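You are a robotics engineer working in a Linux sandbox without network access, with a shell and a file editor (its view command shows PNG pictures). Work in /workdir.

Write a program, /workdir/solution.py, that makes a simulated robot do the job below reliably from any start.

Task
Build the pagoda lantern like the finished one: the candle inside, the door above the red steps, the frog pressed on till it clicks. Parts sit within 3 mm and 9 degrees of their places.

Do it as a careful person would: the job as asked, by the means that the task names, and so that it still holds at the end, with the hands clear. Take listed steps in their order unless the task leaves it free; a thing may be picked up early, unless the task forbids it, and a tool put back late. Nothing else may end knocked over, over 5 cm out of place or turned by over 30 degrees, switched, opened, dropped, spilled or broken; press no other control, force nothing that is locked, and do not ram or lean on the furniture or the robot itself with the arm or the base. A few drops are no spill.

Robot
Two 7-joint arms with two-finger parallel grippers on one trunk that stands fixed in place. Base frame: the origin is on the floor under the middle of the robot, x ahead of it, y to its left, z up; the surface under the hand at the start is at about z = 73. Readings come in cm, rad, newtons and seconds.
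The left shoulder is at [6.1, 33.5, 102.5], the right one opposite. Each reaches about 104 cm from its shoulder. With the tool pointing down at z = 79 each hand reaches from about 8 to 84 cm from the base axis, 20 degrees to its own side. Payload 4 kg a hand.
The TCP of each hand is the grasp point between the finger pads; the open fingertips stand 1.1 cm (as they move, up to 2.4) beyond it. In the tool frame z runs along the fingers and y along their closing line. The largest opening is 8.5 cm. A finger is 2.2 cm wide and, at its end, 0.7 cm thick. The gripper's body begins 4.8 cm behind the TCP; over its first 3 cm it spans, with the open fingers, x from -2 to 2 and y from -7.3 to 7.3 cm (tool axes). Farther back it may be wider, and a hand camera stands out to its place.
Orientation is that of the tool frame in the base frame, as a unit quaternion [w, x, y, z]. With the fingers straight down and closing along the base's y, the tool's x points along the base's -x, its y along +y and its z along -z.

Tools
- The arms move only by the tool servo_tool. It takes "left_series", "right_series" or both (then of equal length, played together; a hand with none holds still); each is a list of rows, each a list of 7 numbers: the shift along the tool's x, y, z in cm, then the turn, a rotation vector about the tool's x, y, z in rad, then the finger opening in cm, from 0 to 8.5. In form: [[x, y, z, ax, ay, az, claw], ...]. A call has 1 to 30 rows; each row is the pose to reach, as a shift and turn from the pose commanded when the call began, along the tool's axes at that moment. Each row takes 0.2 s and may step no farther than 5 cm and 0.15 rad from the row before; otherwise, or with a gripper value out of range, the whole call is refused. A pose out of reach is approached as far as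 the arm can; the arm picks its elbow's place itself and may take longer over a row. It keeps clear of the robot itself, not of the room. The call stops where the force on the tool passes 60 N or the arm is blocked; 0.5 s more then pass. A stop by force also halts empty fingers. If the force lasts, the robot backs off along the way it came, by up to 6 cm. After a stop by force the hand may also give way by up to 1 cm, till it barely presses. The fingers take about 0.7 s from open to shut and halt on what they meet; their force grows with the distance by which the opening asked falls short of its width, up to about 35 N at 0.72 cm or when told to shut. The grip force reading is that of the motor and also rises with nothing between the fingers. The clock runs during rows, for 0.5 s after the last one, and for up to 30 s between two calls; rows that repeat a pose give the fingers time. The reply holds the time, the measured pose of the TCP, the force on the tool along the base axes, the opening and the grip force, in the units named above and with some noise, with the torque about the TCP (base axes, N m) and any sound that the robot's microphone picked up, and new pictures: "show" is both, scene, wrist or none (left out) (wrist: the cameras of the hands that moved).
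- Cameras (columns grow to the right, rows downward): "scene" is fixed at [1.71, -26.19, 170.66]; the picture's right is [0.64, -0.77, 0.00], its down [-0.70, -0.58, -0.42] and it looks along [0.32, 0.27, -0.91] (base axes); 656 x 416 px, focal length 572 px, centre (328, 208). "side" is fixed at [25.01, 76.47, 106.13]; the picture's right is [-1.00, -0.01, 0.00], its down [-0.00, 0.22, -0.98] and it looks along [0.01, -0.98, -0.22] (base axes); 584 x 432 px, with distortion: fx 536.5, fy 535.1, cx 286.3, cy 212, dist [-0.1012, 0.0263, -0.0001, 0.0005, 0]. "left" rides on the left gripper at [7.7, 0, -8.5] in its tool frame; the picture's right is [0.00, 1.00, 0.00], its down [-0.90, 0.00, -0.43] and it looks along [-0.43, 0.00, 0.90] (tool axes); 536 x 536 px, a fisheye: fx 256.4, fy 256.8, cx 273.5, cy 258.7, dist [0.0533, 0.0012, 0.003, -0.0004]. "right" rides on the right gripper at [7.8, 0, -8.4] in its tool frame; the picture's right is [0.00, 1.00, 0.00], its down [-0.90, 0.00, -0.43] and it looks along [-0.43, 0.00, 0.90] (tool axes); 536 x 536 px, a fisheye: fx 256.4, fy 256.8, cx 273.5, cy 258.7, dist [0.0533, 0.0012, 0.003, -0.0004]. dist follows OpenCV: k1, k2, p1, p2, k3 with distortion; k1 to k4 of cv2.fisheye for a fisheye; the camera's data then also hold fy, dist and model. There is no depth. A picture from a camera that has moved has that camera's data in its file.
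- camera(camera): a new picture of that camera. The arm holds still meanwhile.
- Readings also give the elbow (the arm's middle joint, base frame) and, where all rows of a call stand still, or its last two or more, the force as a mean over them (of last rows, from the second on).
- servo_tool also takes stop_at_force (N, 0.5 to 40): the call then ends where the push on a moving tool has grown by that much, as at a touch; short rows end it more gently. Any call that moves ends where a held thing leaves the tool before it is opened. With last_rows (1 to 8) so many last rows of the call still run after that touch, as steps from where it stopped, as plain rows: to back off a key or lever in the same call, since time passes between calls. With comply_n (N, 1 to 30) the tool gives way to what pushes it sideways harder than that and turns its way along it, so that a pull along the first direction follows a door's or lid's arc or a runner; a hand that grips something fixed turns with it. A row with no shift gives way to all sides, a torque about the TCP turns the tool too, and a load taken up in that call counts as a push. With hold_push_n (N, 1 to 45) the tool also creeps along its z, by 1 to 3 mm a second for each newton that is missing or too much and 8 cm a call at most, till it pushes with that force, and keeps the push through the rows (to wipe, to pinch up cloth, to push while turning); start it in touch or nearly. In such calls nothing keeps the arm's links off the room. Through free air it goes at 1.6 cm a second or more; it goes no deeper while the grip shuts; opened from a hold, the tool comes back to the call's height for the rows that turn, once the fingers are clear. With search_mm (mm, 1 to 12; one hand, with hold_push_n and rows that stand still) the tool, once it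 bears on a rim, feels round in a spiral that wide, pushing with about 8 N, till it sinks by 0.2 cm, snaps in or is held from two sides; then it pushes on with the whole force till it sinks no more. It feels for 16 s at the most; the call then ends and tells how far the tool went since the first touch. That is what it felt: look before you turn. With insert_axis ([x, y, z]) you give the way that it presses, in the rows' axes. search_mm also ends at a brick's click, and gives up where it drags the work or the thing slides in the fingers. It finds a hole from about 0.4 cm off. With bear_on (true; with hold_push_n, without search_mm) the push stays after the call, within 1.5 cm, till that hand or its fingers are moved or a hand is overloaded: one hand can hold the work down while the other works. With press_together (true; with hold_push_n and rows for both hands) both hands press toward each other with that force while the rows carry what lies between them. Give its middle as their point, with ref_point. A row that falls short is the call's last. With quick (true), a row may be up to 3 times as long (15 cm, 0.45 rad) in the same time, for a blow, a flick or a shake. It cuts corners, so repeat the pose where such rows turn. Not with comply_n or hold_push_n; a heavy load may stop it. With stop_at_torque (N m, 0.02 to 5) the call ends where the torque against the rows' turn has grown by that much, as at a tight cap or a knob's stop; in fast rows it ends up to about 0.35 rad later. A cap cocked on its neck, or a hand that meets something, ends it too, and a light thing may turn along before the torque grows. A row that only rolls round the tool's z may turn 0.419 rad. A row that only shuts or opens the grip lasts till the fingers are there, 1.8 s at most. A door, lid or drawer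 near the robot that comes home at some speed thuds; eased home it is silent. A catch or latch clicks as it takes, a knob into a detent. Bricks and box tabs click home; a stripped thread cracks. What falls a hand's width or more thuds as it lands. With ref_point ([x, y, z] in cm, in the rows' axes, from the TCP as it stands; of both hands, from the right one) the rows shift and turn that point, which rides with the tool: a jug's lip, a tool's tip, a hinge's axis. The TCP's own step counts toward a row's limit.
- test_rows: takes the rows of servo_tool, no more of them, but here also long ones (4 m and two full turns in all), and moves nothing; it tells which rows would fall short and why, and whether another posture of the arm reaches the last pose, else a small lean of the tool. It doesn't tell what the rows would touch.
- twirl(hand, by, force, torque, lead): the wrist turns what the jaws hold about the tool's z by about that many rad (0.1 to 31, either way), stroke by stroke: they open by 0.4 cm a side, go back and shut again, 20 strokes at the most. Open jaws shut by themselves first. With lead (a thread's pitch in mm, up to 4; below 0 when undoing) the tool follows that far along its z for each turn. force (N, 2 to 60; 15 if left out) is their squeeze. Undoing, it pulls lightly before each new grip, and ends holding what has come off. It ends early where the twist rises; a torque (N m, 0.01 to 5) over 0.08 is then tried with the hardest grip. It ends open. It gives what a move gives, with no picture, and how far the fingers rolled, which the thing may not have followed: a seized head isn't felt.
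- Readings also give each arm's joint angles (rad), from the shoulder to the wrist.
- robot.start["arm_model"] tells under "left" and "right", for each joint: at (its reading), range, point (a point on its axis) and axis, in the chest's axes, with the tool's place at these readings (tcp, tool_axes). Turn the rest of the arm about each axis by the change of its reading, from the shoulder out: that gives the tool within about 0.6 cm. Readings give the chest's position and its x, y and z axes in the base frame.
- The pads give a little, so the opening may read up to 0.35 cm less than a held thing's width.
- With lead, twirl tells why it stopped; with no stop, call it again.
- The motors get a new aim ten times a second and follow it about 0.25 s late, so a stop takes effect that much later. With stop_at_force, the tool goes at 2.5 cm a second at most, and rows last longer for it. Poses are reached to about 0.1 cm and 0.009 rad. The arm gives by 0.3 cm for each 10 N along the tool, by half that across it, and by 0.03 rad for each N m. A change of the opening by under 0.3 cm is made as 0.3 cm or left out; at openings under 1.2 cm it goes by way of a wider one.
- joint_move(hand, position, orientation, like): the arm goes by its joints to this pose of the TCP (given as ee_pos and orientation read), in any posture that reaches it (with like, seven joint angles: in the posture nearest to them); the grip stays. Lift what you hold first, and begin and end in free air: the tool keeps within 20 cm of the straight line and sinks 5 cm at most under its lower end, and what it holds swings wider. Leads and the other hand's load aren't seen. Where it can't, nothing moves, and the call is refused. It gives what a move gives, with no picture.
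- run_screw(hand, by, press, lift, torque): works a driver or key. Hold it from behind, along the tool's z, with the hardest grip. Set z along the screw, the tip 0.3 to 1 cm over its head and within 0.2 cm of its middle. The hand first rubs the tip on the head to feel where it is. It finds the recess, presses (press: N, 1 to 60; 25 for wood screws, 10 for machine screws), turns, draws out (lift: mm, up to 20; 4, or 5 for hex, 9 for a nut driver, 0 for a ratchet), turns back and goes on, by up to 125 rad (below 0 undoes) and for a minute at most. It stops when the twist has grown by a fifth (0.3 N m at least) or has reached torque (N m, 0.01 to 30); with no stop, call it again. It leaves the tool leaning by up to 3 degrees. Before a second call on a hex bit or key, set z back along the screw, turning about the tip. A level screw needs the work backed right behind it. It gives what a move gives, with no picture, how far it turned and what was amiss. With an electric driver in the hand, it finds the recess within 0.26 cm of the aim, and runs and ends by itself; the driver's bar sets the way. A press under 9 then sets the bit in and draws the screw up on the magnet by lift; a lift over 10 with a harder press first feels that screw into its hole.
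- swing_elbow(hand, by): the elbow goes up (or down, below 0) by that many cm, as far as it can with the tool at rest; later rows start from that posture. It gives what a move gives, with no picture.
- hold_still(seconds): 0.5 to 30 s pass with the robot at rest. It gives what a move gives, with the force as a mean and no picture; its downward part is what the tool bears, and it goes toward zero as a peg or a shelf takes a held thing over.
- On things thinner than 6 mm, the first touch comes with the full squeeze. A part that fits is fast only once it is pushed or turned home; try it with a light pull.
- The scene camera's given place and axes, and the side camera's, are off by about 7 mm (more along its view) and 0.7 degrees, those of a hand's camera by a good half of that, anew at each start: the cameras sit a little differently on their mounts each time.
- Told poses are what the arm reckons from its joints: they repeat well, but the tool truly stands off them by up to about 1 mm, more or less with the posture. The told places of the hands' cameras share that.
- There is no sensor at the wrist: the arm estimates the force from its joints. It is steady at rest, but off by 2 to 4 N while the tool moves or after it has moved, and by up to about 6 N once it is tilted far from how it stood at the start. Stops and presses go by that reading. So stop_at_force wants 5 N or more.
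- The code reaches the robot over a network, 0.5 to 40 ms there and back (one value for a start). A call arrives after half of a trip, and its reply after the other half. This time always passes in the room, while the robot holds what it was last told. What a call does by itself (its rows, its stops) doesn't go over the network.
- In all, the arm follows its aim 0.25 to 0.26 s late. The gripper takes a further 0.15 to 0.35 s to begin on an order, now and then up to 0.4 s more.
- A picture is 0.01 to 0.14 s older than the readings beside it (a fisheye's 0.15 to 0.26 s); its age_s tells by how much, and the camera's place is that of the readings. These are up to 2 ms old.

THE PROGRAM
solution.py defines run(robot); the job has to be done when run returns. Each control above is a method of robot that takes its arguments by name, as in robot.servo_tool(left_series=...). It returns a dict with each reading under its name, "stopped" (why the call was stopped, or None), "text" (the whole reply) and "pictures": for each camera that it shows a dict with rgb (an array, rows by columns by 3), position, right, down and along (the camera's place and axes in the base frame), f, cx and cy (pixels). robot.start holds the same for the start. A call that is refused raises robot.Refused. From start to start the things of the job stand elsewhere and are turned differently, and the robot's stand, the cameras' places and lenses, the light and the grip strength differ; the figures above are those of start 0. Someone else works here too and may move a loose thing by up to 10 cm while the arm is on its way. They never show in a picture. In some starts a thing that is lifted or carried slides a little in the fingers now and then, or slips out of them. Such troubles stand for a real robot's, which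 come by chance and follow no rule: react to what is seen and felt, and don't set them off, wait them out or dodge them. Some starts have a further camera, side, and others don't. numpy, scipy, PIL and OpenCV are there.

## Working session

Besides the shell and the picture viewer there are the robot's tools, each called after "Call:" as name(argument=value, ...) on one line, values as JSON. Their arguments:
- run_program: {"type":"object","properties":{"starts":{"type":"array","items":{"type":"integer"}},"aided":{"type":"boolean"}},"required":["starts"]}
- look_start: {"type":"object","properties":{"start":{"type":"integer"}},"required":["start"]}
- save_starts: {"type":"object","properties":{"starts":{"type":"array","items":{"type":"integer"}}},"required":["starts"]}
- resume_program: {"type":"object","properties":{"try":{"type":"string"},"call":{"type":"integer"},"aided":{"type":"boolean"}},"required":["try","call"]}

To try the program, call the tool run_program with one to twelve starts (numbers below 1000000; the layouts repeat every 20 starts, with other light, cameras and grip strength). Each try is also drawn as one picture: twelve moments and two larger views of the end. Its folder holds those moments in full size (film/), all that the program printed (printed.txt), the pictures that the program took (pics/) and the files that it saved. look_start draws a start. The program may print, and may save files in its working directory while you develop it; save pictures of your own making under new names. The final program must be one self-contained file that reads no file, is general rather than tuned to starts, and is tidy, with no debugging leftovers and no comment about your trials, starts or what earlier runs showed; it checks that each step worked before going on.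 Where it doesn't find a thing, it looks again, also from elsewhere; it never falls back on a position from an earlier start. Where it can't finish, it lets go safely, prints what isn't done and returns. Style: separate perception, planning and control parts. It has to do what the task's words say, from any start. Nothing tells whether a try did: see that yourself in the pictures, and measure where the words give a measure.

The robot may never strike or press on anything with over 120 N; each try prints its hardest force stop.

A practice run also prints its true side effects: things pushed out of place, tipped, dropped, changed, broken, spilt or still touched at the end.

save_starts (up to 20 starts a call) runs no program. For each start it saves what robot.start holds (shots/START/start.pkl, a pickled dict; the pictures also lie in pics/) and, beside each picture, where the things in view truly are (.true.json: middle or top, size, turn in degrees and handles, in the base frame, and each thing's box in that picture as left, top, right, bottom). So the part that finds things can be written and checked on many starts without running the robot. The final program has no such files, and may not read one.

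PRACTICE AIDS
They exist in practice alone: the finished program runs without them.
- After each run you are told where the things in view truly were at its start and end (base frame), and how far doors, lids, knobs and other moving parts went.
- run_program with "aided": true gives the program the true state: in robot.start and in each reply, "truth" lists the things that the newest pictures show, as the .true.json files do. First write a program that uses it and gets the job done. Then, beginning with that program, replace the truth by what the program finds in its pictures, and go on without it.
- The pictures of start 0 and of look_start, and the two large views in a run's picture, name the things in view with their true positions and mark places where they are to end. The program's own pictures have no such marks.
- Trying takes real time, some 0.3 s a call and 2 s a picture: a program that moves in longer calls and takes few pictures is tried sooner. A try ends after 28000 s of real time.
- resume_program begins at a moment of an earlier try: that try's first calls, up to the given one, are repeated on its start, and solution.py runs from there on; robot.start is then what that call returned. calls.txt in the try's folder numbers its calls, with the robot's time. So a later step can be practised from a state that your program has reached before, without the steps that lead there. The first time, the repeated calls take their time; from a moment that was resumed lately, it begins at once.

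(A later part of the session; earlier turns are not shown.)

```bash
cd /workdir && cat src/d_world.py
```

```text
# ---------------------------------------------------------------------------------- perception: the scene

CONVINCING = 0.35           # the agreement from which a part counts as seen
PLAIN_DOOR = 0.6            # the margin from which the door's side counts as known


class Scene:
    """What is known of the table and the things on it. The tower is the plinth and what is built on it."""

    def __init__(self):
        self.table = self.sample = self.tower = self.base = None
        self.built = 1
        self.loose = {}
        self.trusted = None         # where parts were known to stand upright
        self.hints = {}             # where parts that weren't found may be
        self.clutter = np.zeros((0, 3))

    def things(self, without=None):
        """Shapes and poses of all known things but one loose part."""
        fixed = [(lantern(len(KINDS)), self.sample), (lantern(self.built), self.tower)]
        loose = [(kind.shape, place) for kind, place in self.loose.items() if kind is not without]
        return [(shape, place) for shape, place in fixed if place is not None] + loose

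    def missing(self):
        return [PLINTH] * (self.tower is None) + [kind for kind in KINDS[self.built:] if kind not in self.loose]

    def is_doubtful(self, kind):
        """Whether a part may have fallen over: it is no longer where it was known to stand."""
        return not (kind in self.trusted and kind in self.loose and stands(self.loose[kind])
                    and np.linalg.norm((self.loose[kind] - self.trusted[kind])[:3, 3]) < 0.8)

    def seat_of(self, kind):
        return self.tower @ pose(UP * kind.level)

    def plumb(self):
        """A shift, within the play of the pegs, that brings the tower's top back toward the plinth's axis."""
        drift = self.base - self.tower[:3, 3]
        return drift * 0.08 / max(np.linalg.norm(drift), 0.08) * (np.linalg.norm(drift) < 0.5)

    def survey(self, views):
        """Finds everything anew in pictures that together cover the table."""
        self.table = find_table(views) or self.table
        if self.table is None:
            return
        evidence = Evidence(views, self.table)
        self.sample = self._find_stack(evidence, len(KINDS), self.sample)
        towers = (self._find_stack(evidence, count, self.tower) for count in range(self.built, 0, -1))
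        self.tower, self.loose = next((tower for tower in towers if tower is not None), None), {}
        evidence = Evidence(views, self.table, self.things(), wary=True)
        kinds = sorted(KINDS[self.built:], key=lambda each: -each.shape.radius)
        for kind in kinds:
            if kind in (self.trusted or ()):
                self._claim(evidence, kind, evidence.climb(kind.shape, self.trusted[kind], 0.3, 0))
        for kind in kinds:
            if kind not in self.loose:
                self._find_loose(evidence, kind)
        while self.tower is not None and self.built > 1 and self._has_fallen(evidence, KINDS[self.built - 1]):
            self.built -= 1
        self._find_clutter(evidence)

    def _find_stack(self, evidence, count, before):
        """Finds a stack of so many parts, where it stood before or anywhere."""
        shape = lantern(count)
        for near in ([] if before is None else [before[:3, 3]]) + [None]:
            place, _ = fit(shape, evidence.search(shape, np.eye(3), QUARTER, near, 5), evidence, ON_TABLE, (4, 3))
            place = face_steps(place, evidence)
            if evidence.agreement(shape, place)[0] > CONVINCING:
                evidence.claim(shape, place)
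                return place
        return None

    def _claim(self, evidence, kind, place):
        """Takes a part to be at about this place, if the evidence bears that out."""
        place = fit_on_table(kind, place, evidence, (4, 3))
        agreed, seen = evidence.agreement(kind.shape, place)
        if agreed > CONVINCING and seen > 0.25:
            self.loose[kind] = place
            evidence.claim(kind.shape, place)
        return kind in self.loose

    def _find_loose(self, evidence, kind):
        """Looks for a part, standing or lying, in what is unexplained. True where it is there."""
        places = []
        for rest in (np.eye(3), *kind.rotations(kind.lying)):
            places.append(evidence.search(kind.shape, rest, 2 * np.pi if tilt_of(rest) else kind.outline_turn))
            if self._claim(evidence, kind, places[-1]):
                return True
        self.hints[kind] = [place for place in [max(places, key=partial(evidence.credit, kind.shape))] if evidence.credit(kind.shape, place) > 0]
        return False

    def _has_fallen(self, evidence, kind):
        """Whether a part that was built in is missing from its seat and lies on the table."""
        at_seat = Evidence(evidence.views, self.table, wary=True).agreement(kind.shape, self.seat_of(kind))[0]
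        return at_seat < CONVINCING and self._find_loose(evidence, kind)

    def _find_clutter(self, evidence):
        """Marks where the table is covered by something else, such as a tray or a cloth."""
        places = grid(*(np.arange(low + 1, high - 1, 0.5) for low, high in zip(self.table.low, self.table.high)), TABLE)
        covered = bare = 0
        for view, free in zip(evidence.views, evidence.free):
            pixels = view.project(places)
            wood = view.sample(cv2.blur(view.chances[[WOOD, DARK]].sum(0), (3, 3)), pixels) > 0.3
            seen = view.sample(free.astype(np.float32), pixels) > 0.9
            covered, bare = covered + (seen & ~wood), bare + (seen & wood)
        self.clutter = places[ndimage.binary_opening((covered > 0) & (bare == 0), iterations=1)]

    def _evidence_for(self, kind, views):
        evidence = Evidence(views, self.table, self.things(without=kind))
        if self.is_doubtful(kind):
            evidence.reveal(kind.shape)
        return evidence

    def _accept(self, kind, place, evidence, least_seen):
        agreed, seen = evidence.agreement(kind.shape, place)
        if agreed < CONVINCING or seen < least_seen:
            return False
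        self.loose[kind] = place
        if stands(place):
            self.trusted[kind] = place
        return True

    def examine(self, kind, views, reach):
        """Finds how a loose part lies, from near views of several sides. False where they don't show it."""
        evidence = self._evidence_for(kind, views)
        place = fit_freely(kind, apply(self.loose[kind], kind.shape.centre), reach, evidence)
        return self._accept(kind, face_wick(place, evidence) if kind is CANDLE else place, evidence, 0.2)

    def refine(self, kind, views):
        """Brings a loose part's pose up to date from near by. False where it isn't there any more."""
        evidence, place = self._evidence_for(kind, views), self.loose[kind]
        if not stands(place):
            place, _ = fit(kind.shape, place, evidence, np.array([0.2, 0.2, 0.03, 0.01, 0.01, 0.03]), (4, 3))
            return self._accept(kind, place, evidence, 0) or evidence.agreement(kind.shape, place)[1] < 0.2
        place = evidence.climb(kind.shape, place, 0.4, 0 if kind.round else 0.15)
        return self._accept(kind, fit_on_table(kind, place, evidence), evidence, 0.4)

    def refine_tower(self, view, in_front=()):
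        """Brings the tower's pose up to date from near by. False where it isn't there any more."""
        shape = lantern(self.built)
        others = [thing for thing in self.things() if thing[0] is not shape]
        evidence = Evidence([view], self.table, [*others, *in_front])
        place, _ = fit(shape, self.tower, evidence, np.array([0.4, 0.4, 0.1, 0, 0, 0.03]))
        if evidence.agreement(shape, place)[0] < CONVINCING:
            return False
        self.tower = upright([*place[:2, 3], TABLE], yaw_of(place))
        if self.built == 1:
            self.base = self.tower[:3, 3]
        return True

    def face(self, kind, views):
        """Turns the pose of the chamber or the frog to where these near views show its front. False where they don't."""
        evidence = Evidence(views, self.table, self.things(without=kind))
        if kind is FROG:
            self.loose[kind] = face_frog(self.loose[kind], evidence)
            return True
        self.loose[kind], margin = face_door(self.loose[kind], evidence)
        return margin > PLAIN_DOOR

    def top_sits(self, view):
        """Whether a near view shows the tower's topmost part in its seat."""
        if not self.refine_tower(view):
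            return False
        kind, evidence = KINDS[self.built - 1], Evidence([view], self.table)
        seat = self.seat_of(kind)
        place, _ = fit(kind.shape, seat, evidence, np.array([0.2, 0.2, 0.2, 0.03, 0.03, 0 if kind.round else 0.03]))
        off = np.linalg.inv(seat) @ place
        return evidence.agreement(kind.shape, place)[0] > 0.25 and np.linalg.norm(off[:3, 3]) < 0.45 and tilt_of(off) < 0.08

    def shows(self, kind, view):
        """False where a near view shows a loose part's place without it."""
        agreed, seen = self._evidence_for(kind, [view]).agreement(kind.shape, self.loose[kind])
        return agreed > 0.2 or seen < 0.2

    def has_changed(self, view):
        """Whether a view plainly shows the place of a known thing without it."""
        things = self.things()
        for shape, place in things:
            if place is not self.sample and np.linalg.norm(place[:3, 3] - view.eye) < 45:
                others = [thing for thing in things if thing[1] is not place]
                agreed, seen = Evidence([view], self.table, others).agreement(shape, place)
                if seen > 0.7 and agreed < -0.2:
                    return True
        return False


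class Hold:
    """Where a part sits in the fingers: its pose in the tool frame, kept up to date by the hand's camera.

    Parts with a rich pattern are followed by that, the others by their edges.
    """

    def __init__(self, kind, width, place, view, table):
        """Begins with a view of the part in the shut fingers, while it is still at about that place."""
        self.kind, self.width, self.table = kind, width, table
        self.pose = np.linalg.inv(view.tool) @ place
        if stands(place):
            self._watch(place, view)

    def _watch(self, place, view):
        kind = self.kind
        square = 0 if kind.round else wrap(stance_of(view.tool)[3] - yaw_of(place), QUARTER)
        slack = np.array([0.15, 0.15, 0, 0, 0, 0 if kind.round else 0.01])
        place, _ = fit(kind.shape, place @ upright((0, 0, 0), square), Evidence([view], self.table), slack, (5, 4, 3))
        self.first = self.pose = self.seen = np.linalg.inv(view.tool) @ place
        if kind in (COLUMN, FLOOR, FROG):
            self.marks, self.pattern = self._marks(view, place)
            self.locate = self._follow_pattern
        else:
            self.locate = self._follow_edges
        self.first_seen = self.seen = np.linalg.inv(view.tool) @ self.locate(view)[0]

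    def _marks(self, view, place):
        """Points of the part's visible surface, in its own frame, and the pattern on them."""
        inside = view.cover([apply(place, points) for _, points in self.kind.shape.pieces], 0) & view.clear
        pixels = view.pixels()[::2, ::2][ndimage.binary_erosion(inside, iterations=5)[::2, ::2]]
        eye, rays = apply(np.linalg.inv(place), view.eye), view.local_rays(pixels) @ view.axes.T @ place[:3, :3]
        lengths = self.kind.shape.cast(eye, rays)[0]
        met = np.isfinite(lengths)
        return eye + rays[met] * lengths[met, None], view.sample(view.pattern, pixels[None, met])[0]

    def _follow_pattern(self, view):
        posed = partial(swayed, view.tool @ self.first, upright(view.tool[:3, 3], stance_of(view.tool)[3]))

        def misfit(change):
            pattern = view.sample(view.pattern, view.project(apply(posed(change), self.marks))[None])[0]
            return unit(pattern.ravel()) - unit(self.pattern.ravel())

        turns = np.arange(-0.24, 0.25, 0.08) if self.kind.round else (0,)
        tries = [np.array([x, 0, z, 0, 0, yaw]) for x in np.arange(-0.3, 0.31, 0.1) for z in np.arange(-1.3, 0.81, 0.1) for yaw in turns]
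        change = min(tries, key=lambda each: np.linalg.norm(misfit(each)))
        slack = np.array([0.15, 0.03, 0.5, 0.003, 0.03, 0.1 if self.kind.round else 0.005])
        for _ in range(10):
            slopes = np.column_stack([(misfit(change + step) - misfit(change - step)) / (2 * step.sum())
                                      for step in np.diag([0.02] * 3 + [0.01] * 3)])
            change -= np.linalg.solve(500 * slopes.T @ slopes + np.diag(slack ** -2), 500 * slopes.T @ misfit(change) + change / slack ** 2)
        return posed(change), 1 - misfit(change) @ misfit(change) / 2

    def _follow_edges(self, view):
        shape, evidence, expected = self.kind.shape, Evidence([view], self.table), view.tool @ self.seen
        pivot, slack = upright(view.tool[:3, 3], stance_of(view.tool)[3]), np.array([0.12, 0.03, 0.5, 0.003, 0.03, 0.005])
        fits = [fit(shape, shifted(expected, UP * slide), evidence, slack, (6, 4, 3), expected, pivot) for slide in (0, -0.35, -0.7, 0.35)]
        place = max(fits, key=lambda entry: entry[1] * (1.15 if entry is fits[0] else 1))[0]
        return place, evidence.agreement(shape, place)[0]

    def update(self, view):
        """Takes in how the part has slid since it was gripped. False where it isn't to be made out."""
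        place, likeness = self.locate(view)
        if likeness > CONVINCING:
            self.seen = np.linalg.inv(view.tool) @ place
            self.pose = self.seen @ np.linalg.inv(self.first_seen) @ self.first
        return likeness > CONVINCING

    def stance_for(self, place):
        """The stance that brings the part to a place."""
        stance = stance_of(place @ np.linalg.inv(self.pose))
        stance[:3] += place[:3, 3] - (tool_pose(stance) @ self.pose)[:3, 3]
        return stance
```

```bash
cd /workdir && cat src/c_find.py
```

```text
# ---------------------------------------------------------------------------------- perception: finding things

@dataclass
class Table:
    """The table top's extent; the wall stands along its far edge."""
    low: np.ndarray
    high: np.ndarray

    def inset(self, points):
        """How far points lie inside the edge."""
        return np.minimum(points[..., :2] - self.low, self.high - points[..., :2]).min(-1)


def flat_chances(views, places, materials):
    """The mean chance over the views that these places show one of the materials, and how many see them."""
    total, seen = 0, 0
    for view in views:
        pixels = view.project(places)
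        total = total + view.sample(view.chances[materials].sum(0) * view.clear, pixels)
        seen = seen + view.sample(view.clear.astype(np.float32), pixels)
    return total / np.maximum(seen, 0.5), seen


def find_table(views):
    places = grid(np.arange(5, 100, 0.25), np.arange(-70, 70, 0.25), TABLE)
    wood = ndimage.binary_opening(flat_chances(views, places, [WOOD])[0] > 0.5, iterations=4)
    labels, count = ndimage.label(wood)
    if not count:
        return None
    top = places[labels == 1 + np.bincount(labels.ravel())[1:].argmax()][:, :2]
    return Table(np.percentile(top, 0.3, axis=0), np.percentile(top, 99.7, axis=0))


def material_kinship():
    """How much a pixel of the second material speaks for a surface of the first."""
    kinship = np.full((len(LOOKS),) * 2, -0.5, np.float32)
    kinship[:, WOOD], kinship[:, DARK] = -1, 0
    kinship[STONE, TAN] = kinship[TAN, STONE] = kinship[JADE, SAGE] = kinship[JADE, MOSS] = 0.2
    kinship[MOSS, LIME] = kinship[LIME, MOSS] = 0.5
    np.fill_diagonal(kinship, 1)
    return kinship


KINSHIP = material_kinship()


class Evidence:
    """What some views say about where a shape is, leaving out the pixels that known things account for.

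    Wary evidence doesn't take white for a part where the wall or the floor may show it.
    """

    def __init__(self, views, table, known=(), wary=False):
        self.views, self.table, self.wary = views, table, wary
        self.free, self.pieces = [view.clear.copy() for view in views], []
        for shape, place in known:
            self.claim(shape, place)

    def claim(self, shape, place):
        self.pieces += [(material, apply(place, points)) for material, points in shape.pieces]
        for view, free in zip(self.views, self.free):
            free &= ~view.cover([apply(place, points) for _, points in shape.pieces], 1)

    def reveal(self, shape):
        """Takes back in the pixels where the shape's colours show in front of known things of other colours."""
        own = [material for material in set(shape.materials) if material != TAN]
        alike = [points for material, points in self.pieces if material in own]
        for view, free in zip(self.views, self.free):
            shown = ndimage.binary_opening(view.chances[own].sum(0) > 0.5, iterations=2)
            free |= ndimage.binary_dilation(shown, iterations=6) & view.clear & ~view.cover(alike, 1)

    @cached_property
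    def votes(self):
        """For each view and material, how much each pixel speaks for it."""
        maps = [np.tensordot(KINSHIP, view.chances, 1) for view in self.views]
        for view, votes in zip(self.views, maps) if self.wary else ():
            room = self.table.inset(view.on_table(view.pixels())) < 0.7
            votes[WHITE][room] = np.minimum(votes[WHITE][room], 0)
        return maps

    def ask(self, index, points, materials):
        """The votes of one view for these materials at these points, and where it has a say."""
        pixels = np.rint(self.views[index].project(points)).astype(int)
        free = self.free[index]
        row, column = pixels[..., 1].clip(0, free.shape[0] - 1), pixels[..., 0].clip(0, free.shape[1] - 1)
        return self.votes[index][materials, row, column] * free[row, column], free[row, column]

    def support(self, shape, rotation, positions, budget=2000):
        """Area (cm2 a view) that agrees with the shape at each position, less the area that disagrees."""
        stride = 1 + len(shape.skin[0]) // (2 * budget)
        points, normals, materials, areas = (column[::stride] for column in shape.skin)
        total = np.zeros(len(positions))
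        for index, view in enumerate(self.views):
            facing = np.maximum(unit(view.eye - positions - rotation @ shape.centre) @ rotation @ normals.T, 0)
            shown = facing.max(0) > 0
            votes, _ = self.ask(index, positions[:, None] + points[shown] @ rotation.T, materials[shown])
            total += (votes * facing[:, shown]) @ areas[shown] * stride
        return total / len(self.views)

    def weigh(self, shape, place):
        """Areas (cm2 a view) of the shape's unhidden side: agreeing less disagreeing, open to view, and all of it."""
        points, normals, materials, areas = shape.skin
        sums = np.array([0, 1e-3, 1e-2])
        for index, view in enumerate(self.views):
            eye = apply(np.linalg.inv(place), view.eye)
            weights = np.maximum((unit(eye - points) * normals).sum(1), 0) * areas
            front = weights > 0
            weights[front] *= shape.cast(eye, unit(points[front] - eye))[0] > np.linalg.norm(points[front] - eye, axis=1) - 0.4
            votes, free = self.ask(index, apply(place, points), materials)
            sums += weights @ votes, weights @ free, weights.sum()
        return sums / len(self.views)

    def agreement(self, shape, place):
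        """From -1 to 1, how well the shape is borne out where it can be seen; and how much of it can be."""
        agreed, seen, whole = self.weigh(shape, place)
        return agreed / seen, seen / whole

    def credit(self, shape, place):
        """The agreement, lowered where little of the shape can be seen."""
        agreed, seen = self.agreement(shape, place)
        return agreed * np.sqrt(seen)

    def climb(self, shape, place, step, swing):
        """Slides and turns the shape on the table to where it is best supported."""
        offsets = grid(np.arange(-2, 3), np.arange(-2, 3), 0).reshape(-1, 3)
        pivot = shape.centre * UP
        for budget in (100, 200, 400, 800):
            tries = []
            for yaw in (0, -swing, swing) if swing else (0,):
                rotation = turn(UP * yaw) @ place[:3, :3]
                positions = apply(place, pivot) - rotation @ pivot + step * offsets
                scores = self.support(shape, rotation, positions, budget)
                tries.append((scores.max(), pose(positions[scores.argmax()], rotation)))
            place = max(tries, key=lambda entry: entry[0])[1]
            step, swing = step / 2, swing / 2
        return place

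    def search(self, shape, rest, symmetry, near=None, reach=np.inf):
        """The best supported place of a shape that rests on the table so rotated, anywhere or near a point."""
        step = np.clip(shape.radius / 3, 0.9, 2.0)
        centres = grid(*(np.arange(low + 1, high - 1, step) for low, high in zip(self.table.low, self.table.high)), TABLE).reshape(-1, 3)
        if near is not None:
            centres = centres[np.linalg.norm(centres[:, :2] - near[:2], axis=1) < reach]
        if not len(centres):
            return np.eye(4)
        turns = [shape.resting(turn(UP * yaw) @ rest) for yaw in np.arange(0, max(symmetry, 0.1) - 0.01, np.pi / 6)]
        rough = self.support(shape, turns[0][:3, :3], centres + turns[0][:3, 3], 40)
        results = []
        for _ in range(3):
            gaps = np.linalg.norm(centres - centres[rough.argmax()], axis=1)
            nearby = centres[gaps < 2.3 * step]
            scores = np.array([self.support(shape, each[:3, :3], nearby + each[:3, 3], 150) for each in turns])
            which, where = np.unravel_index(scores.argmax(), scores.shape)
            results.append(self.climb(shape, shifted(turns[which], nearby[where]), step / 2.5, 0.2 if symmetry else 0))
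            rough[gaps < 1.5 * shape.radius] = -np.inf
            if np.isinf(rough.max()):
                break
        return max(results, key=partial(self.credit, shape))


# ---------------------------------------------------------------------------------- perception: exact poses

ON_TABLE = np.array([1, 1, 0, 0, 0, 0.2])
ANYHOW = np.array([1, 1, 1, 0.3, 0.3, 0.3])


def outline(shape, place, view):
    """Points of the shape's visible edges, in its own frame, with their outward directions and materials."""
    eye = apply(np.linalg.inv(place), view.eye)
    facing = np.einsum('ijk,ik->ij', shape.sides, unit(eye - shape.edges[:, 0]))
    rim = (facing[:, 0] > 0) != (facing[:, 1] > 0)
    lengths = np.linalg.norm(shape.edges[:, 1] - shape.edges[:, 0], axis=1) * rim
    spacing = 3 * np.linalg.norm(eye - shape.centre) / view.focal[0]
    along = np.arange(spacing / 2, lengths.sum(), spacing)
    edge = np.searchsorted(np.cumsum(lengths), along)
    start, run = shape.edges[edge, 0], shape.edges[edge, 1] - shape.edges[edge, 0]
    points = start + run * ((along - np.cumsum(lengths)[edge]) / lengths[edge] + 1)[:, None]
    outward = unit(np.cross(run, points - eye))
    outward *= np.sign((outward * shape.sides[edge].sum(1)).sum(1))[:, None]
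    materials = shape.materials[shape.owners[edge]]
    distance, beyond = shape.cast(eye, unit(points + 0.08 * outward - eye))
    behind = distance - np.linalg.norm(points - eye, axis=1)
    keep = (behind > -0.15) & ((beyond != materials) | np.isinf(behind)) & (materials != LIME)
    return points[keep], outward[keep], materials[keep]


def edge_offsets(view, free, pixels, normals, materials, reach):
    """How far along each normal the picture shows that material's edge, and how plainly (0 to 1)."""
    steps = np.arange(-reach - 4, reach + 4.01, 0.5)
    tangents = normals[:, ::-1] * [1, -1]
    strips = [pixels[:, None] + steps[:, None] * normals[:, None] + aside * tangents[:, None] for aside in (-3, -1.5, 0, 1.5, 3)]
    red, green, blue = np.mean([view.sample(view.tint, strip) for strip in strips], axis=0).transpose(2, 0, 1)
    change = ndimage.gaussian_filter1d(np.array([0.25 * green, red - green, blue - green]), 1.5, axis=2, order=1)
    own = np.zeros(green.shape)
    for material in np.unique(materials):
        kin = view.chances[KINSHIP[material] >= 0.5].sum(0)
        own[materials == material] = np.mean([view.sample(kin, strip[materials == material]) for strip in strips], axis=0)
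    drop = ndimage.correlate1d(own, np.r_[np.ones(6), np.zeros(5), -np.ones(6)] / 6, axis=1)
    strength = np.linalg.norm(change, axis=0)
    merit = strength * (0.1 + np.maximum(drop, 0)) * np.exp(-0.5 * (steps / reach) ** 2) * (np.abs(steps) <= reach)
    best, rows = merit.argmax(1).clip(2, len(steps) - 3), np.arange(len(pixels))
    best += strength[rows[:, None], best[:, None] + [-1, 0, 1]].argmax(1) - 1
    before, peak, after = (strength[rows, best + k] for k in (-1, 0, 1))
    offsets = steps[best] + 0.5 * np.clip(0.5 * (before - after) / np.minimum(before - 2 * peak + after, -1e-6), -1, 1)
    usable = view.sample(free.astype(np.float32), strips[2])[:, np.abs(steps) <= 2].min(1) > 0.5
    return offsets, usable * np.clip(peak / 0.02, 0, 1) * np.clip(0.15 + drop[rows, best], 0, 1)


def swayed(place, pivot, change):
    """A pose after three shifts and three turns in the axes of a pivot."""
    return pivot @ pose(change[:3], turn(change[3:])) @ np.linalg.inv(pivot) @ place


def fit(shape, place, evidence, slack, reaches=(7, 5, 3, 3), expected=None, pivot=None):
    """Moves the shape till its edges lie on those in the pictures. Returns the pose and how much plain edge fits.

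    slack tells how far it may be from the expected pose: three shifts and three turns about its middle or a pivot.
    """
    expected = place if expected is None else expected
    pivot = pose(apply(expected, shape.centre)) if pivot is None else pivot
    posed = partial(swayed, expected, pivot)
    start = np.linalg.inv(pivot) @ place @ np.linalg.inv(expected) @ pivot
    change, slack, merit = np.r_[start[:3, 3], turn_vector(start)], np.maximum(slack, 1e-4), 0.0
    for reach in reaches:
        rows = []
        for view, free in zip(evidence.views, evidence.free):
            place = posed(change)
            points, outward, materials = outline(shape, place, view)
            if len(points):
                pixels = view.project(apply(place, points))
                normals = unit(view.project(apply(place, points + 0.02 * outward)) - pixels)
                slopes = [((view.project(apply(posed(change + 1e-3 * axis), points)) - pixels) * normals).sum(1) * 1e3 for axis in np.eye(6)]
                rows.append(np.column_stack([*slopes, *edge_offsets(view, free, pixels, normals, materials, reach)]))
        if not rows:
            break
        rows = np.vstack(rows)
        slopes, offsets, plain, step = rows[:, :6], rows[:, 6], rows[:, 7], np.zeros(6)
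        for scale in (reach, reach / 2, reach / 3, reach / 3):
            weights = 0.15 * plain / (1 + ((offsets - slopes @ step) / scale) ** 2)
            step = np.linalg.solve(slopes.T * weights @ slopes + np.diag(slack ** -2.0), slopes.T * weights @ offsets - change / slack ** 2)
        change = change + step
        merit = plain @ np.exp(-(offsets - slopes @ step) ** 2 / 2)
    return posed(change), merit


def fit_on_table(kind, place, evidence, reaches=(7, 5, 3, 3)):
    """Like fit, for a part that keeps its height and its tilt."""
    return fit(kind.shape, place, evidence, ON_TABLE * [1, 1, 1, 1, 1, not (kind.round and stands(place))], reaches)[0]


def fit_freely(kind, middle, reach, evidence):
    """The pose of a part within reach of a point, however it may lie or lean: the best fit from many starts."""
    shape, cube = kind.shape, box(*[np.arange(-2, 3)] * 3)

    def placed(rotation, middles, budget):
        positions = middles - rotation @ shape.centre
        positions[:, 2] = np.maximum(positions[:, 2], shape.resting(rotation, UP * TABLE)[2, 3])
        scores = evidence.support(shape, rotation, positions, budget)
        return scores.max(), pose(positions[scores.argmax()], rotation)

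    def climbed(place, steps):
        for step in steps:
            score, place = placed(place[:3, :3], apply(place, shape.centre) + step * cube, 150)
        return score, place

    _, rough = placed(np.eye(3), middle + box(*[np.arange(-reach, reach + 0.1)] * 3), 60)
    fits = []
    for tilt in (0, 20, 50, *kind.lying):
        rotations = [turn(UP * yaw) @ rotation for rotation in kind.rotations([tilt])
                     for yaw in np.arange(0, 2 * np.pi if tilt % 180 else max(kind.outline_turn, 0.1), np.pi / 9)]
        starts = [climbed(pose(apply(rough, shape.centre) - rotation @ shape.centre, rotation), (0.7, 0.25)) for rotation in rotations]
        for _, place in sorted(starts, key=lambda entry: -entry[0])[:5]:
            place, _ = fit(shape, place, evidence, ANYHOW, (12, 9, 7, 5))
            place, merit = fit(shape, place, evidence, ANYHOW, (5, 3, 3))
            fits.append((merit * max(evidence.weigh(shape, place)[0], 0), place))
    place = max(fits, key=lambda entry: entry[0])[1]
    if tilt_of(place) < 0.1 and place[2, 3] < TABLE + 0.35:
        return fit_on_table(kind, upright([*place[:2, 3], TABLE], yaw_of(place)), evidence)
    return place


def face_wick(place, evidence):
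    """The candle's pose, turned over where the pale wick shows on its other end or is missing from this one."""
    ends = place, place @ pose(2 * CANDLE.shape.centre, turn([np.pi, 0, 0]))
    wick, wax = grid(*[np.arange(-0.4, 0.41, 0.05)] * 2, 2.4), ring(2.32, 0.9, 0.9)[None]
    votes = np.zeros(2)
    for view in evidence.views:
        for k, end in enumerate(ends):
            if unit(view.eye - apply(end, wick[0, 0])) @ end[:3, 2] > 0.25:
                green, plain = (view.sample(view.tint, view.project(apply(end, points)))[..., 1] for points in (wick, wax))
                votes[k] += 1.5 if green.max() > 1.4 * np.median(plain) else -1
    return ends[int(votes[1] > votes[0])]


def face_steps(place, evidence):
    """The plinth's pose, turned by quarters so that its front is where the red steps are."""
    turns = [place @ upright((0, 0, 0), k * QUARTER) for k in range(4)]
    red = [flat_chances(evidence.views, apply(each, grid([4.2, 4.6, 5.0], [-1, 0, 1], 2.0)), [RED])[0].mean() for each in turns]
    return turns[int(np.argmax(red))]


def face_door(place, evidence):
    """The chamber's pose, turned by quarters so that its front is the door; and by what margin that is so.

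    The door is dark over its whole width, a side has one small window, the back is plain.
    """
    def patch(ys, zs):
        return box((2.69,), ys, zs)[None]

    patches = patch((-1.8, -1.6, 1.6, 1.8), (3.0, 3.4, 3.8)), patch((-0.7, 0.7), (3.5, 3.65, 3.8)), patch((-0.3, 0, 0.3), (2.9, 3.1, 3.3))
    turns, costs = [place @ upright((0, 0, 0), k * QUARTER) for k in range(4)], np.zeros(4)
    for view, free in zip(evidence.views, evidence.free):
        for k, face in enumerate(turns):
            sight = view.eye - apply(face, np.array([2.69, 0, 3]))
            quality = np.clip((unit(sight) @ face[:3, 0] - 0.25) / 0.2, 0, 1) * min(1, 25 / np.linalg.norm(sight)) ** 2
            pixels = [view.project(apply(face, points)) for points in patches]
            if quality and all(view.sample(free.astype(np.float32), each).min() > 0.5 for each in pixels):
                wall, door, window = (np.log(view.sample(view.tint, each)[..., 1].mean()) for each in pixels)
                door, window = np.clip(abs(wall - door) / 0.4, 0, 1), np.clip(abs(wall - window) / 0.2, 0, 1)
                for front in range(4):
                    costs[front] += quality * (2 * (door - (k == front)) ** 2 + (window - ((k - front) % 4 != 2)) ** 2)
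    return turns[int(costs.argmin())], np.sort(costs)[1] - costs.min()


def face_frog(place, evidence):
    """The frog's pose, turned about its axis to fit its four pale feet and its bright green body."""
    feet = np.vstack([box(np.array([-0.15, 0, 0.15]) + x, np.array([-0.15, 0, 0.15]) + side * y, (1.5,))
                      for x, y in ((1.07, 0.9), (-0.12, 1.38)) for side in (-1, 1)])
    body = np.array([(1.15, 0, 3.05), (0.9, 0, 3.05), (0.5, 0, 3.0), (-0.5, 0, 2.5), (-1.1, 0, 2.0), (-0.7, 0.7, 2.1), (-0.7, -0.7, 2.1)])
    turns = [place @ upright((0, 0, 0), yaw) for yaw in np.arange(-np.pi, np.pi, 0.02)]
    scores = sum(flat_chances(evidence.views, np.array([apply(each, points) for each in turns]), materials)[0].mean(1)
                 for points, materials in ((feet, [WHITE, SAGE]), (body, [LIME])))
    return turns[int(ndimage.gaussian_filter1d(scores, 3, mode='nearest').argmax())]


@cache
def lantern(count):
    """The shape of the lantern's lowest parts, so many of them, when they sit in their places."""
    return Shape([(material, points + UP * kind.level) for kind in KINDS[:count] for material, points in kind.shape.pieces], 0.8)
```

```bash
cd /workdir && cat src/a_shapes.py
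```

```text
"""Builds the pagoda lantern from its loose parts, guided by the two hand cameras.

Lengths are in cm, angles in rad. A pose is a 4 x 4 matrix. A part's own frame has its origin
under the middle of its foot, z up and x toward its front (steps, door, the frog's head).
"""
import itertools
from contextlib import suppress
from dataclasses import dataclass
from functools import cache, cached_property, partial

import cv2
import numpy as np
from scipy import ndimage
from scipy.optimize import least_squares
from scipy.spatial import ConvexHull
from scipy.spatial.transform import Rotation

TABLE = 73.0
UP = np.array([0.0, 0.0, 1.0])
QUARTER = np.pi / 2
WOOD, STONE, WHITE, RED, TAN, SAGE, JADE, MOSS, LIME, DARK, BAMBOO, CLOTH = range(12)


# ---------------------------------------------------------------------------------- geometry

def turn(vector):
    return Rotation.from_rotvec(vector).as_matrix()


def turn_vector(matrix):
    return Rotation.from_matrix(matrix[..., :3, :3]).as_rotvec()


def pose(position=(0, 0, 0), rotation=np.eye(3)):
    matrix = np.eye(4)
    matrix[:3, :3], matrix[:3, 3] = rotation, position
    return matrix


def squared(matrix):
    """The nearest proper pose."""
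    return pose(matrix[:3, 3], Rotation.from_matrix(matrix[:3, :3]).as_matrix())


def upright(position, yaw):
    return pose(position, turn(UP * yaw))


def shifted(matrix, shift):
    return pose(matrix[:3, 3] + shift, matrix[:3, :3])


def apply(matrix, points):
    return points @ matrix[:3, :3].T + matrix[:3, 3]


def yaw_of(matrix):
    return np.arctan2(matrix[1, 0] - matrix[0, 1], matrix[0, 0] + matrix[1, 1])


def tilt_of(matrix):
    return np.arccos(np.clip(matrix[2, 2], -1, 1))


def stands(place):
    """Whether a part in this pose stands upright on the table."""
    return tilt_of(place) < 0.03 and place[2, 3] < TABLE + 0.2


def wrap(angle, period=2 * np.pi):
    return (angle + period / 2) % period - period / 2


def unit(vectors):
    return vectors / (np.linalg.norm(vectors, axis=-1, keepdims=True) + 1e-12)


def ring(z, half, corner):
    """Outline of a square with round corners; a circle where corner equals half."""
    angles = np.linspace(0, QUARTER, 7 if corner > 1 else 3 if corner > 0.1 else 1)
    arc = np.column_stack([half - corner + corner * np.cos(angles),
                           half - corner + corner * np.sin(angles), np.full(len(angles), z)])
    return np.vstack([arc @ turn(UP * k * QUARTER).T for k in range(4)])


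def block(bottom, top, half, corner=0.0, bevel=0.0, foot=0.0):
    """A square block with round corners, bevelled at its top and at its foot."""
    levels = (bottom, 0.7 * foot), (bottom + foot, 0), (top - bevel, 0), (top - 0.3 * bevel, 0.3 * bevel), (top, bevel)
    return np.vstack([ring(z, half - inset, max(corner - inset, 0)) for z, inset in levels])


def box(xs, ys, zs):
    return np.array(list(itertools.product(xs, ys, zs)), float)


def blob(centre, radii, pitch=0.0):
    around, along = np.meshgrid(np.arange(8) * np.pi / 4, np.linspace(-1.2, 1.2, 5))
    ball = np.stack([np.cos(around) * np.cos(along), np.sin(around) * np.cos(along), np.sin(along)], -1)
    return (ball.reshape(-1, 3) * radii) @ turn([0, -pitch, 0]).T + centre


def eaves(half, corner, hem, lift, lip, neck, height):
    """Convex pieces of a square roof whose corners curl up."""
    angles = np.array([np.pi / 8, np.pi / 4])
    edge = np.vstack([np.column_stack([np.full(4, half), np.linspace(0, half - corner, 4)]),
                      half - corner + corner * np.column_stack([np.cos(angles), np.sin(angles)])])
    cuts = []
    for point in edge:
        rise, out = hem + lift * (point[1] / edge[-1, 1]) ** 2.5, point / point.max()
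        cuts.append([[*(point - inset * lip * out), rise + up * lip]
                     for inset, up in ((0.5, 0), (0.15, 0.15), (0, 0.5), (0.15, 0.85), (0.5, 1))]
                    + [[*(neck * out), 0], [*(neck * out), 0.9 * height]])
    cuts = np.array(cuts)
    mirrored = cuts[:, :, [1, 0, 2]]
    pieces = [np.vstack([*cuts[:2], *cuts[:2] * [1, -1, 1]]), np.vstack(cuts[1:3]),
              np.vstack(mirrored[1:3]), np.vstack([*cuts[2:], *mirrored[2:]])]
    return [piece @ turn(UP * k * QUARTER).T for k in range(4) for piece in pieces]


class Shape:
    """A body made of convex pieces, each of one material."""

    def __init__(self, pieces, spacing=0.55):
        self.pieces = [(material, points[ConvexHull(points).vertices]) for material, points in pieces]
        self.materials = np.array([material for material, _ in pieces])
        self.corners = np.vstack([points for _, points in self.pieces])
        self.centre = (self.corners.min(0) + self.corners.max(0)) / 2
        self.radius = np.linalg.norm(self.corners - self.centre, axis=1).max()
        planes, edges, sides, owners, faces = [], [], [], [], []
        for index, (_, points) in enumerate(self.pieces):
            hull = ConvexHull(points)
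            normals = hull.equations[:, :3]
            planes.append(np.unique(hull.equations.round(4), axis=0))
            faces += [(points[face], normal, index) for face, normal in zip(hull.simplices, normals)]
            for face, corner in np.ndindex(hull.neighbors.shape):
                other = hull.neighbors[face, corner]
                if face < other and normals[face] @ normals[other] < 0.9999:
                    edges.append(points[np.delete(hull.simplices[face], corner)])
                    sides.append(normals[[face, other]])
                    owners.append(index)
        self.starts = np.cumsum([0] + [len(p) for p in planes[:-1]])
        self.planes = np.vstack(planes)
        self.edges, self.sides, self.owners = np.array(edges), np.array(sides), np.array(owners)
        self.faces, self.spacing = faces, spacing

    @cached_property
    def skin(self):
        """Evenly spread points of the outer surface, with their normals, materials and areas."""
        triangles, normals, owners = (np.array(column) for column in zip(*self.faces))
        areas = np.linalg.norm(np.cross(*(triangles[:, 1:] - triangles[:, :1]).transpose(1, 0, 2)), axis=1) / 2
        count = int(12 * areas.sum() / self.spacing ** 2)
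        chosen = np.searchsorted(np.cumsum(areas), (np.arange(count) + 0.5) * areas.sum() / count)
        points = np.einsum('ij,ijk->ik', np.random.default_rng(0).dirichlet([1, 1, 1], count), triangles[chosen])
        outside = self.depth(points + 0.03 * normals[chosen]) > 0
        points, chosen = points[outside], chosen[outside]
        keys = np.column_stack([np.floor(points / self.spacing), np.round(normals[chosen] * 0.8),
                                self.materials[owners[chosen]]])
        keys, group, sizes = np.unique(keys, axis=0, return_inverse=True, return_counts=True)
        sums = np.zeros((len(keys), 6))
        np.add.at(sums, group.ravel(), np.hstack([points, normals[chosen]]))
        normals, materials = unit(sums[:, 3:]), keys[:, -1].astype(int)
        materials[np.isin(materials, (JADE, MOSS)) & (normals[:, 2] < -0.8)] = STONE       # these are bare beneath
        return sums[:, :3] / sizes[:, None], normals, materials, sizes * areas.sum() / count

    def resting(self, rotation, spot=(0, 0, 0)):
        """The pose in which the body, so turned, has its middle over a spot and its lowest point level with it."""
        middle = rotation @ (self.centre * UP)
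        return pose(spot - np.array([*middle[:2], (self.corners @ rotation[2]).min()]), rotation)

    def depth(self, points):
        """About how far points lie outside the body; below zero inside."""
        heights = points.astype(np.float32) @ self.planes[:, :3].T.astype(np.float32) + self.planes[:, 3].astype(np.float32)
        return np.maximum.reduceat(heights, self.starts, axis=1).min(1)

    def cast(self, origin, rays):
        """Distance along each ray to the body (inf for a miss) and the material met."""
        slopes = (rays @ self.planes[:, :3].T).astype(np.float32) + np.float32(1e-9)
        lengths = -(self.planes[:, :3] @ origin + self.planes[:, 3]).astype(np.float32) / slopes
        enter = np.maximum.reduceat(np.where(slopes < 0, lengths, -np.inf), self.starts, axis=1)
        leave = np.minimum.reduceat(np.where(slopes > 0, lengths, np.inf), self.starts, axis=1)
        enter[(enter > leave) | (enter < 0)] = np.inf
        return enter.min(1), self.materials[enter.argmin(1)]


# ---------------------------------------------------------------------------------- the parts

@dataclass(eq=False)
class Kind:
    """One kind of part: its shape, its seat in the lantern and where the fingers take it."""
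    name: str
    shape: Shape
    level: float            # height of its foot above the table in the finished lantern
    width: float            # across the faces that are gripped
    grip: float             # height of the fingertips above its foot
    symmetry: float         # turn that leaves it looking the same; 0 for any turn
    lying: tuple = ()       # tilts, in degrees, at which it comes to rest after a fall
    handles: tuple = ()     # heights above its foot and widths by which it is taken when it lies
    round: bool = False

    def rotations(self, tilts):
        """Its different rotations at these tilts, given in degrees, all leaning the same way."""
        headings = np.arange(4 if self.round and self.symmetry else 1) * QUARTER
        return [turn([0, np.radians(tilt), 0]) @ turn(UP * heading) for tilt in tilts for heading in headings]

    @property
    def outline_turn(self):
        """The turn that leaves its outline the same; 0 for any turn."""
        return 0.0 if self.round else QUARTER

    def nearest_turn(self, yaw):
        """Of the turns that leave it looking the same, the one nearest to yaw."""
        return yaw - wrap(yaw, self.symmetry) if self.symmetry else yaw


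def lantern_kinds():
    steps = np.vstack([box((3.9, 5.55), (-1.56, 1.56), (1.26, 1.55)), box((3.9, 4.15), (-1.56, 1.56), (2.6,))])
    plinth = [(STONE, block(0, 1.26, 5.46, 1.0, 0.2, 0.12)), (STONE, block(1.26, 2.6, 3.9, 0.7, 0.2)), (RED, steps),
              (STONE, block(2.6, 3.7, 1.2, 0.3, 0.2))]
    column = [(STONE, block(0, 4.43, 2.08, 0.39, 0.19, 0.12)), (STONE, block(4.4, 5.5, 0.9, 0.25, 0.2))]
    floor = [(STONE, np.vstack([ring(0, 2.05, 0.3), block(1.15, 2.26, 2.88, 0.54, 0.17)])), (TAN, block(2.26, 2.93, 2.04))]
    candle = [(RED, block(0, 2.32, 1.54, 1.54))]
    chamber = [(WHITE, block(0, 5.4, 2.69)), (TAN, block(5.4, 6.43, 1.01, 0.15, 0.1))]
    large_roof = ([(SAGE, piece) for piece in eaves(5.21, 0.93, 0.2, 0.82, 0.56, 2.0, 2.35)]
                  + [(SAGE, block(2.0, 3.5, 2.0, 0.3, 0.15)), (SAGE, block(3.5, 4.6, 0.75, 0.2, 0.15))])
    storey = [(WHITE, block(0, 3.04, 1.62, 0.35, 0.15, 0.17)), (WHITE, block(3.0, 4.1, 0.65, 0.15, 0.15))]
    small_roof = ([(JADE, piece) for piece in eaves(3.74, 0.8, 0.07, 0.69, 0.62, 1.4, 2.1)]
                  + [(JADE, block(1.8, 3.3, 1.4, 0.2, 0.1)), (TAN, blob((0, 0, 3.85), (0.36, 0.36, 0.38)))])
    frog = [(MOSS, block(0, 1.55, 1.71, 1.71, 0.59, 0.3)),
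            (LIME, blob((0.1, 0, 2.55), (1.45, 0.55, 0.55), 0.45)), (LIME, blob((-0.65, 0, 1.9), (0.7, 1.05, 0.55)))]
    return [Kind('plinth', Shape(plinth), 0.0, 7.8, 1.4, 2 * np.pi),
            Kind('column', Shape(column), 2.6, 4.2, 1.5, QUARTER, (90, 138), ((2.3, 4.2), (3.3, 4.2))),
            Kind('floor', Shape(floor), 7.0, 5.8, 0.4, QUARTER, (90, 148), ((1.6, 5.8),)),
            Kind('candle', Shape(candle, 0.4), 9.3, 3.1, 1.0, 0.0, (90,), ((1.16, 3.1),), round=True),
            Kind('chamber', Shape(chamber), 9.3, 5.4, 2.0, 2 * np.pi, (90,), ((2.7, 5.4), (3.9, 5.4))),
            Kind('large roof', Shape(large_roof), 14.7, 4.0, 2.45, QUARTER, (144,), ((3.3, 4.0),)),
            Kind('storey', Shape(storey, 0.4), 18.2, 3.2, 0.6, QUARTER, (90, 137), ((1.6, 3.2),)),
            Kind('small roof', Shape(small_roof), 21.2, 2.8, 2.15, QUARTER, (137,), ((3.1, 2.8), (0.4, 7.45))),
            Kind('frog', Shape(frog, 0.3), 24.5, 3.36, 0.3, 2 * np.pi, (120,), ((0.8, 3.36),), round=True)]


KINDS = PLINTH, COLUMN, FLOOR, CANDLE, CHAMBER, LARGE_ROOF, STOREY, SMALL_ROOF, FROG = lantern_kinds()


def fingertip(opening):
    """How far the fingertips stand beyond the TCP."""
    return np.sqrt(5.75 ** 2 - (opening / 2 - 0.55) ** 2) - 3.3


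def hand_pieces(opening):
    """Convex pieces of the gripper as its own camera sees it, in the tool frame."""
    tip, gap = fingertip(opening), opening / 2
    pieces = [np.vstack([box((-1.2, 1.2), (-3.6, 3.6), (-4.9,)), box((-3.5, 3.5), (-5, 5), (-9.5,))])]
    for side in (-1, 1):
        pieces += [np.vstack([box((-1.1, 1.1), (side * gap, side * (gap + 0.75)), (tip,)),
                              box((-1.2, 1.2), (side * gap, side * (gap + 1.5)), (tip - 3.9,))]),
                   np.vstack([box((-1.3, 1.3), (side * (gap + 0.1), side * (gap + 3.2)), (tip - 4.1,)),
                              box((-2, 2), (side * 0.5, side * (5.3 + 0.4 * gap)), (-7.5, -9.5))])]
    return pieces
```

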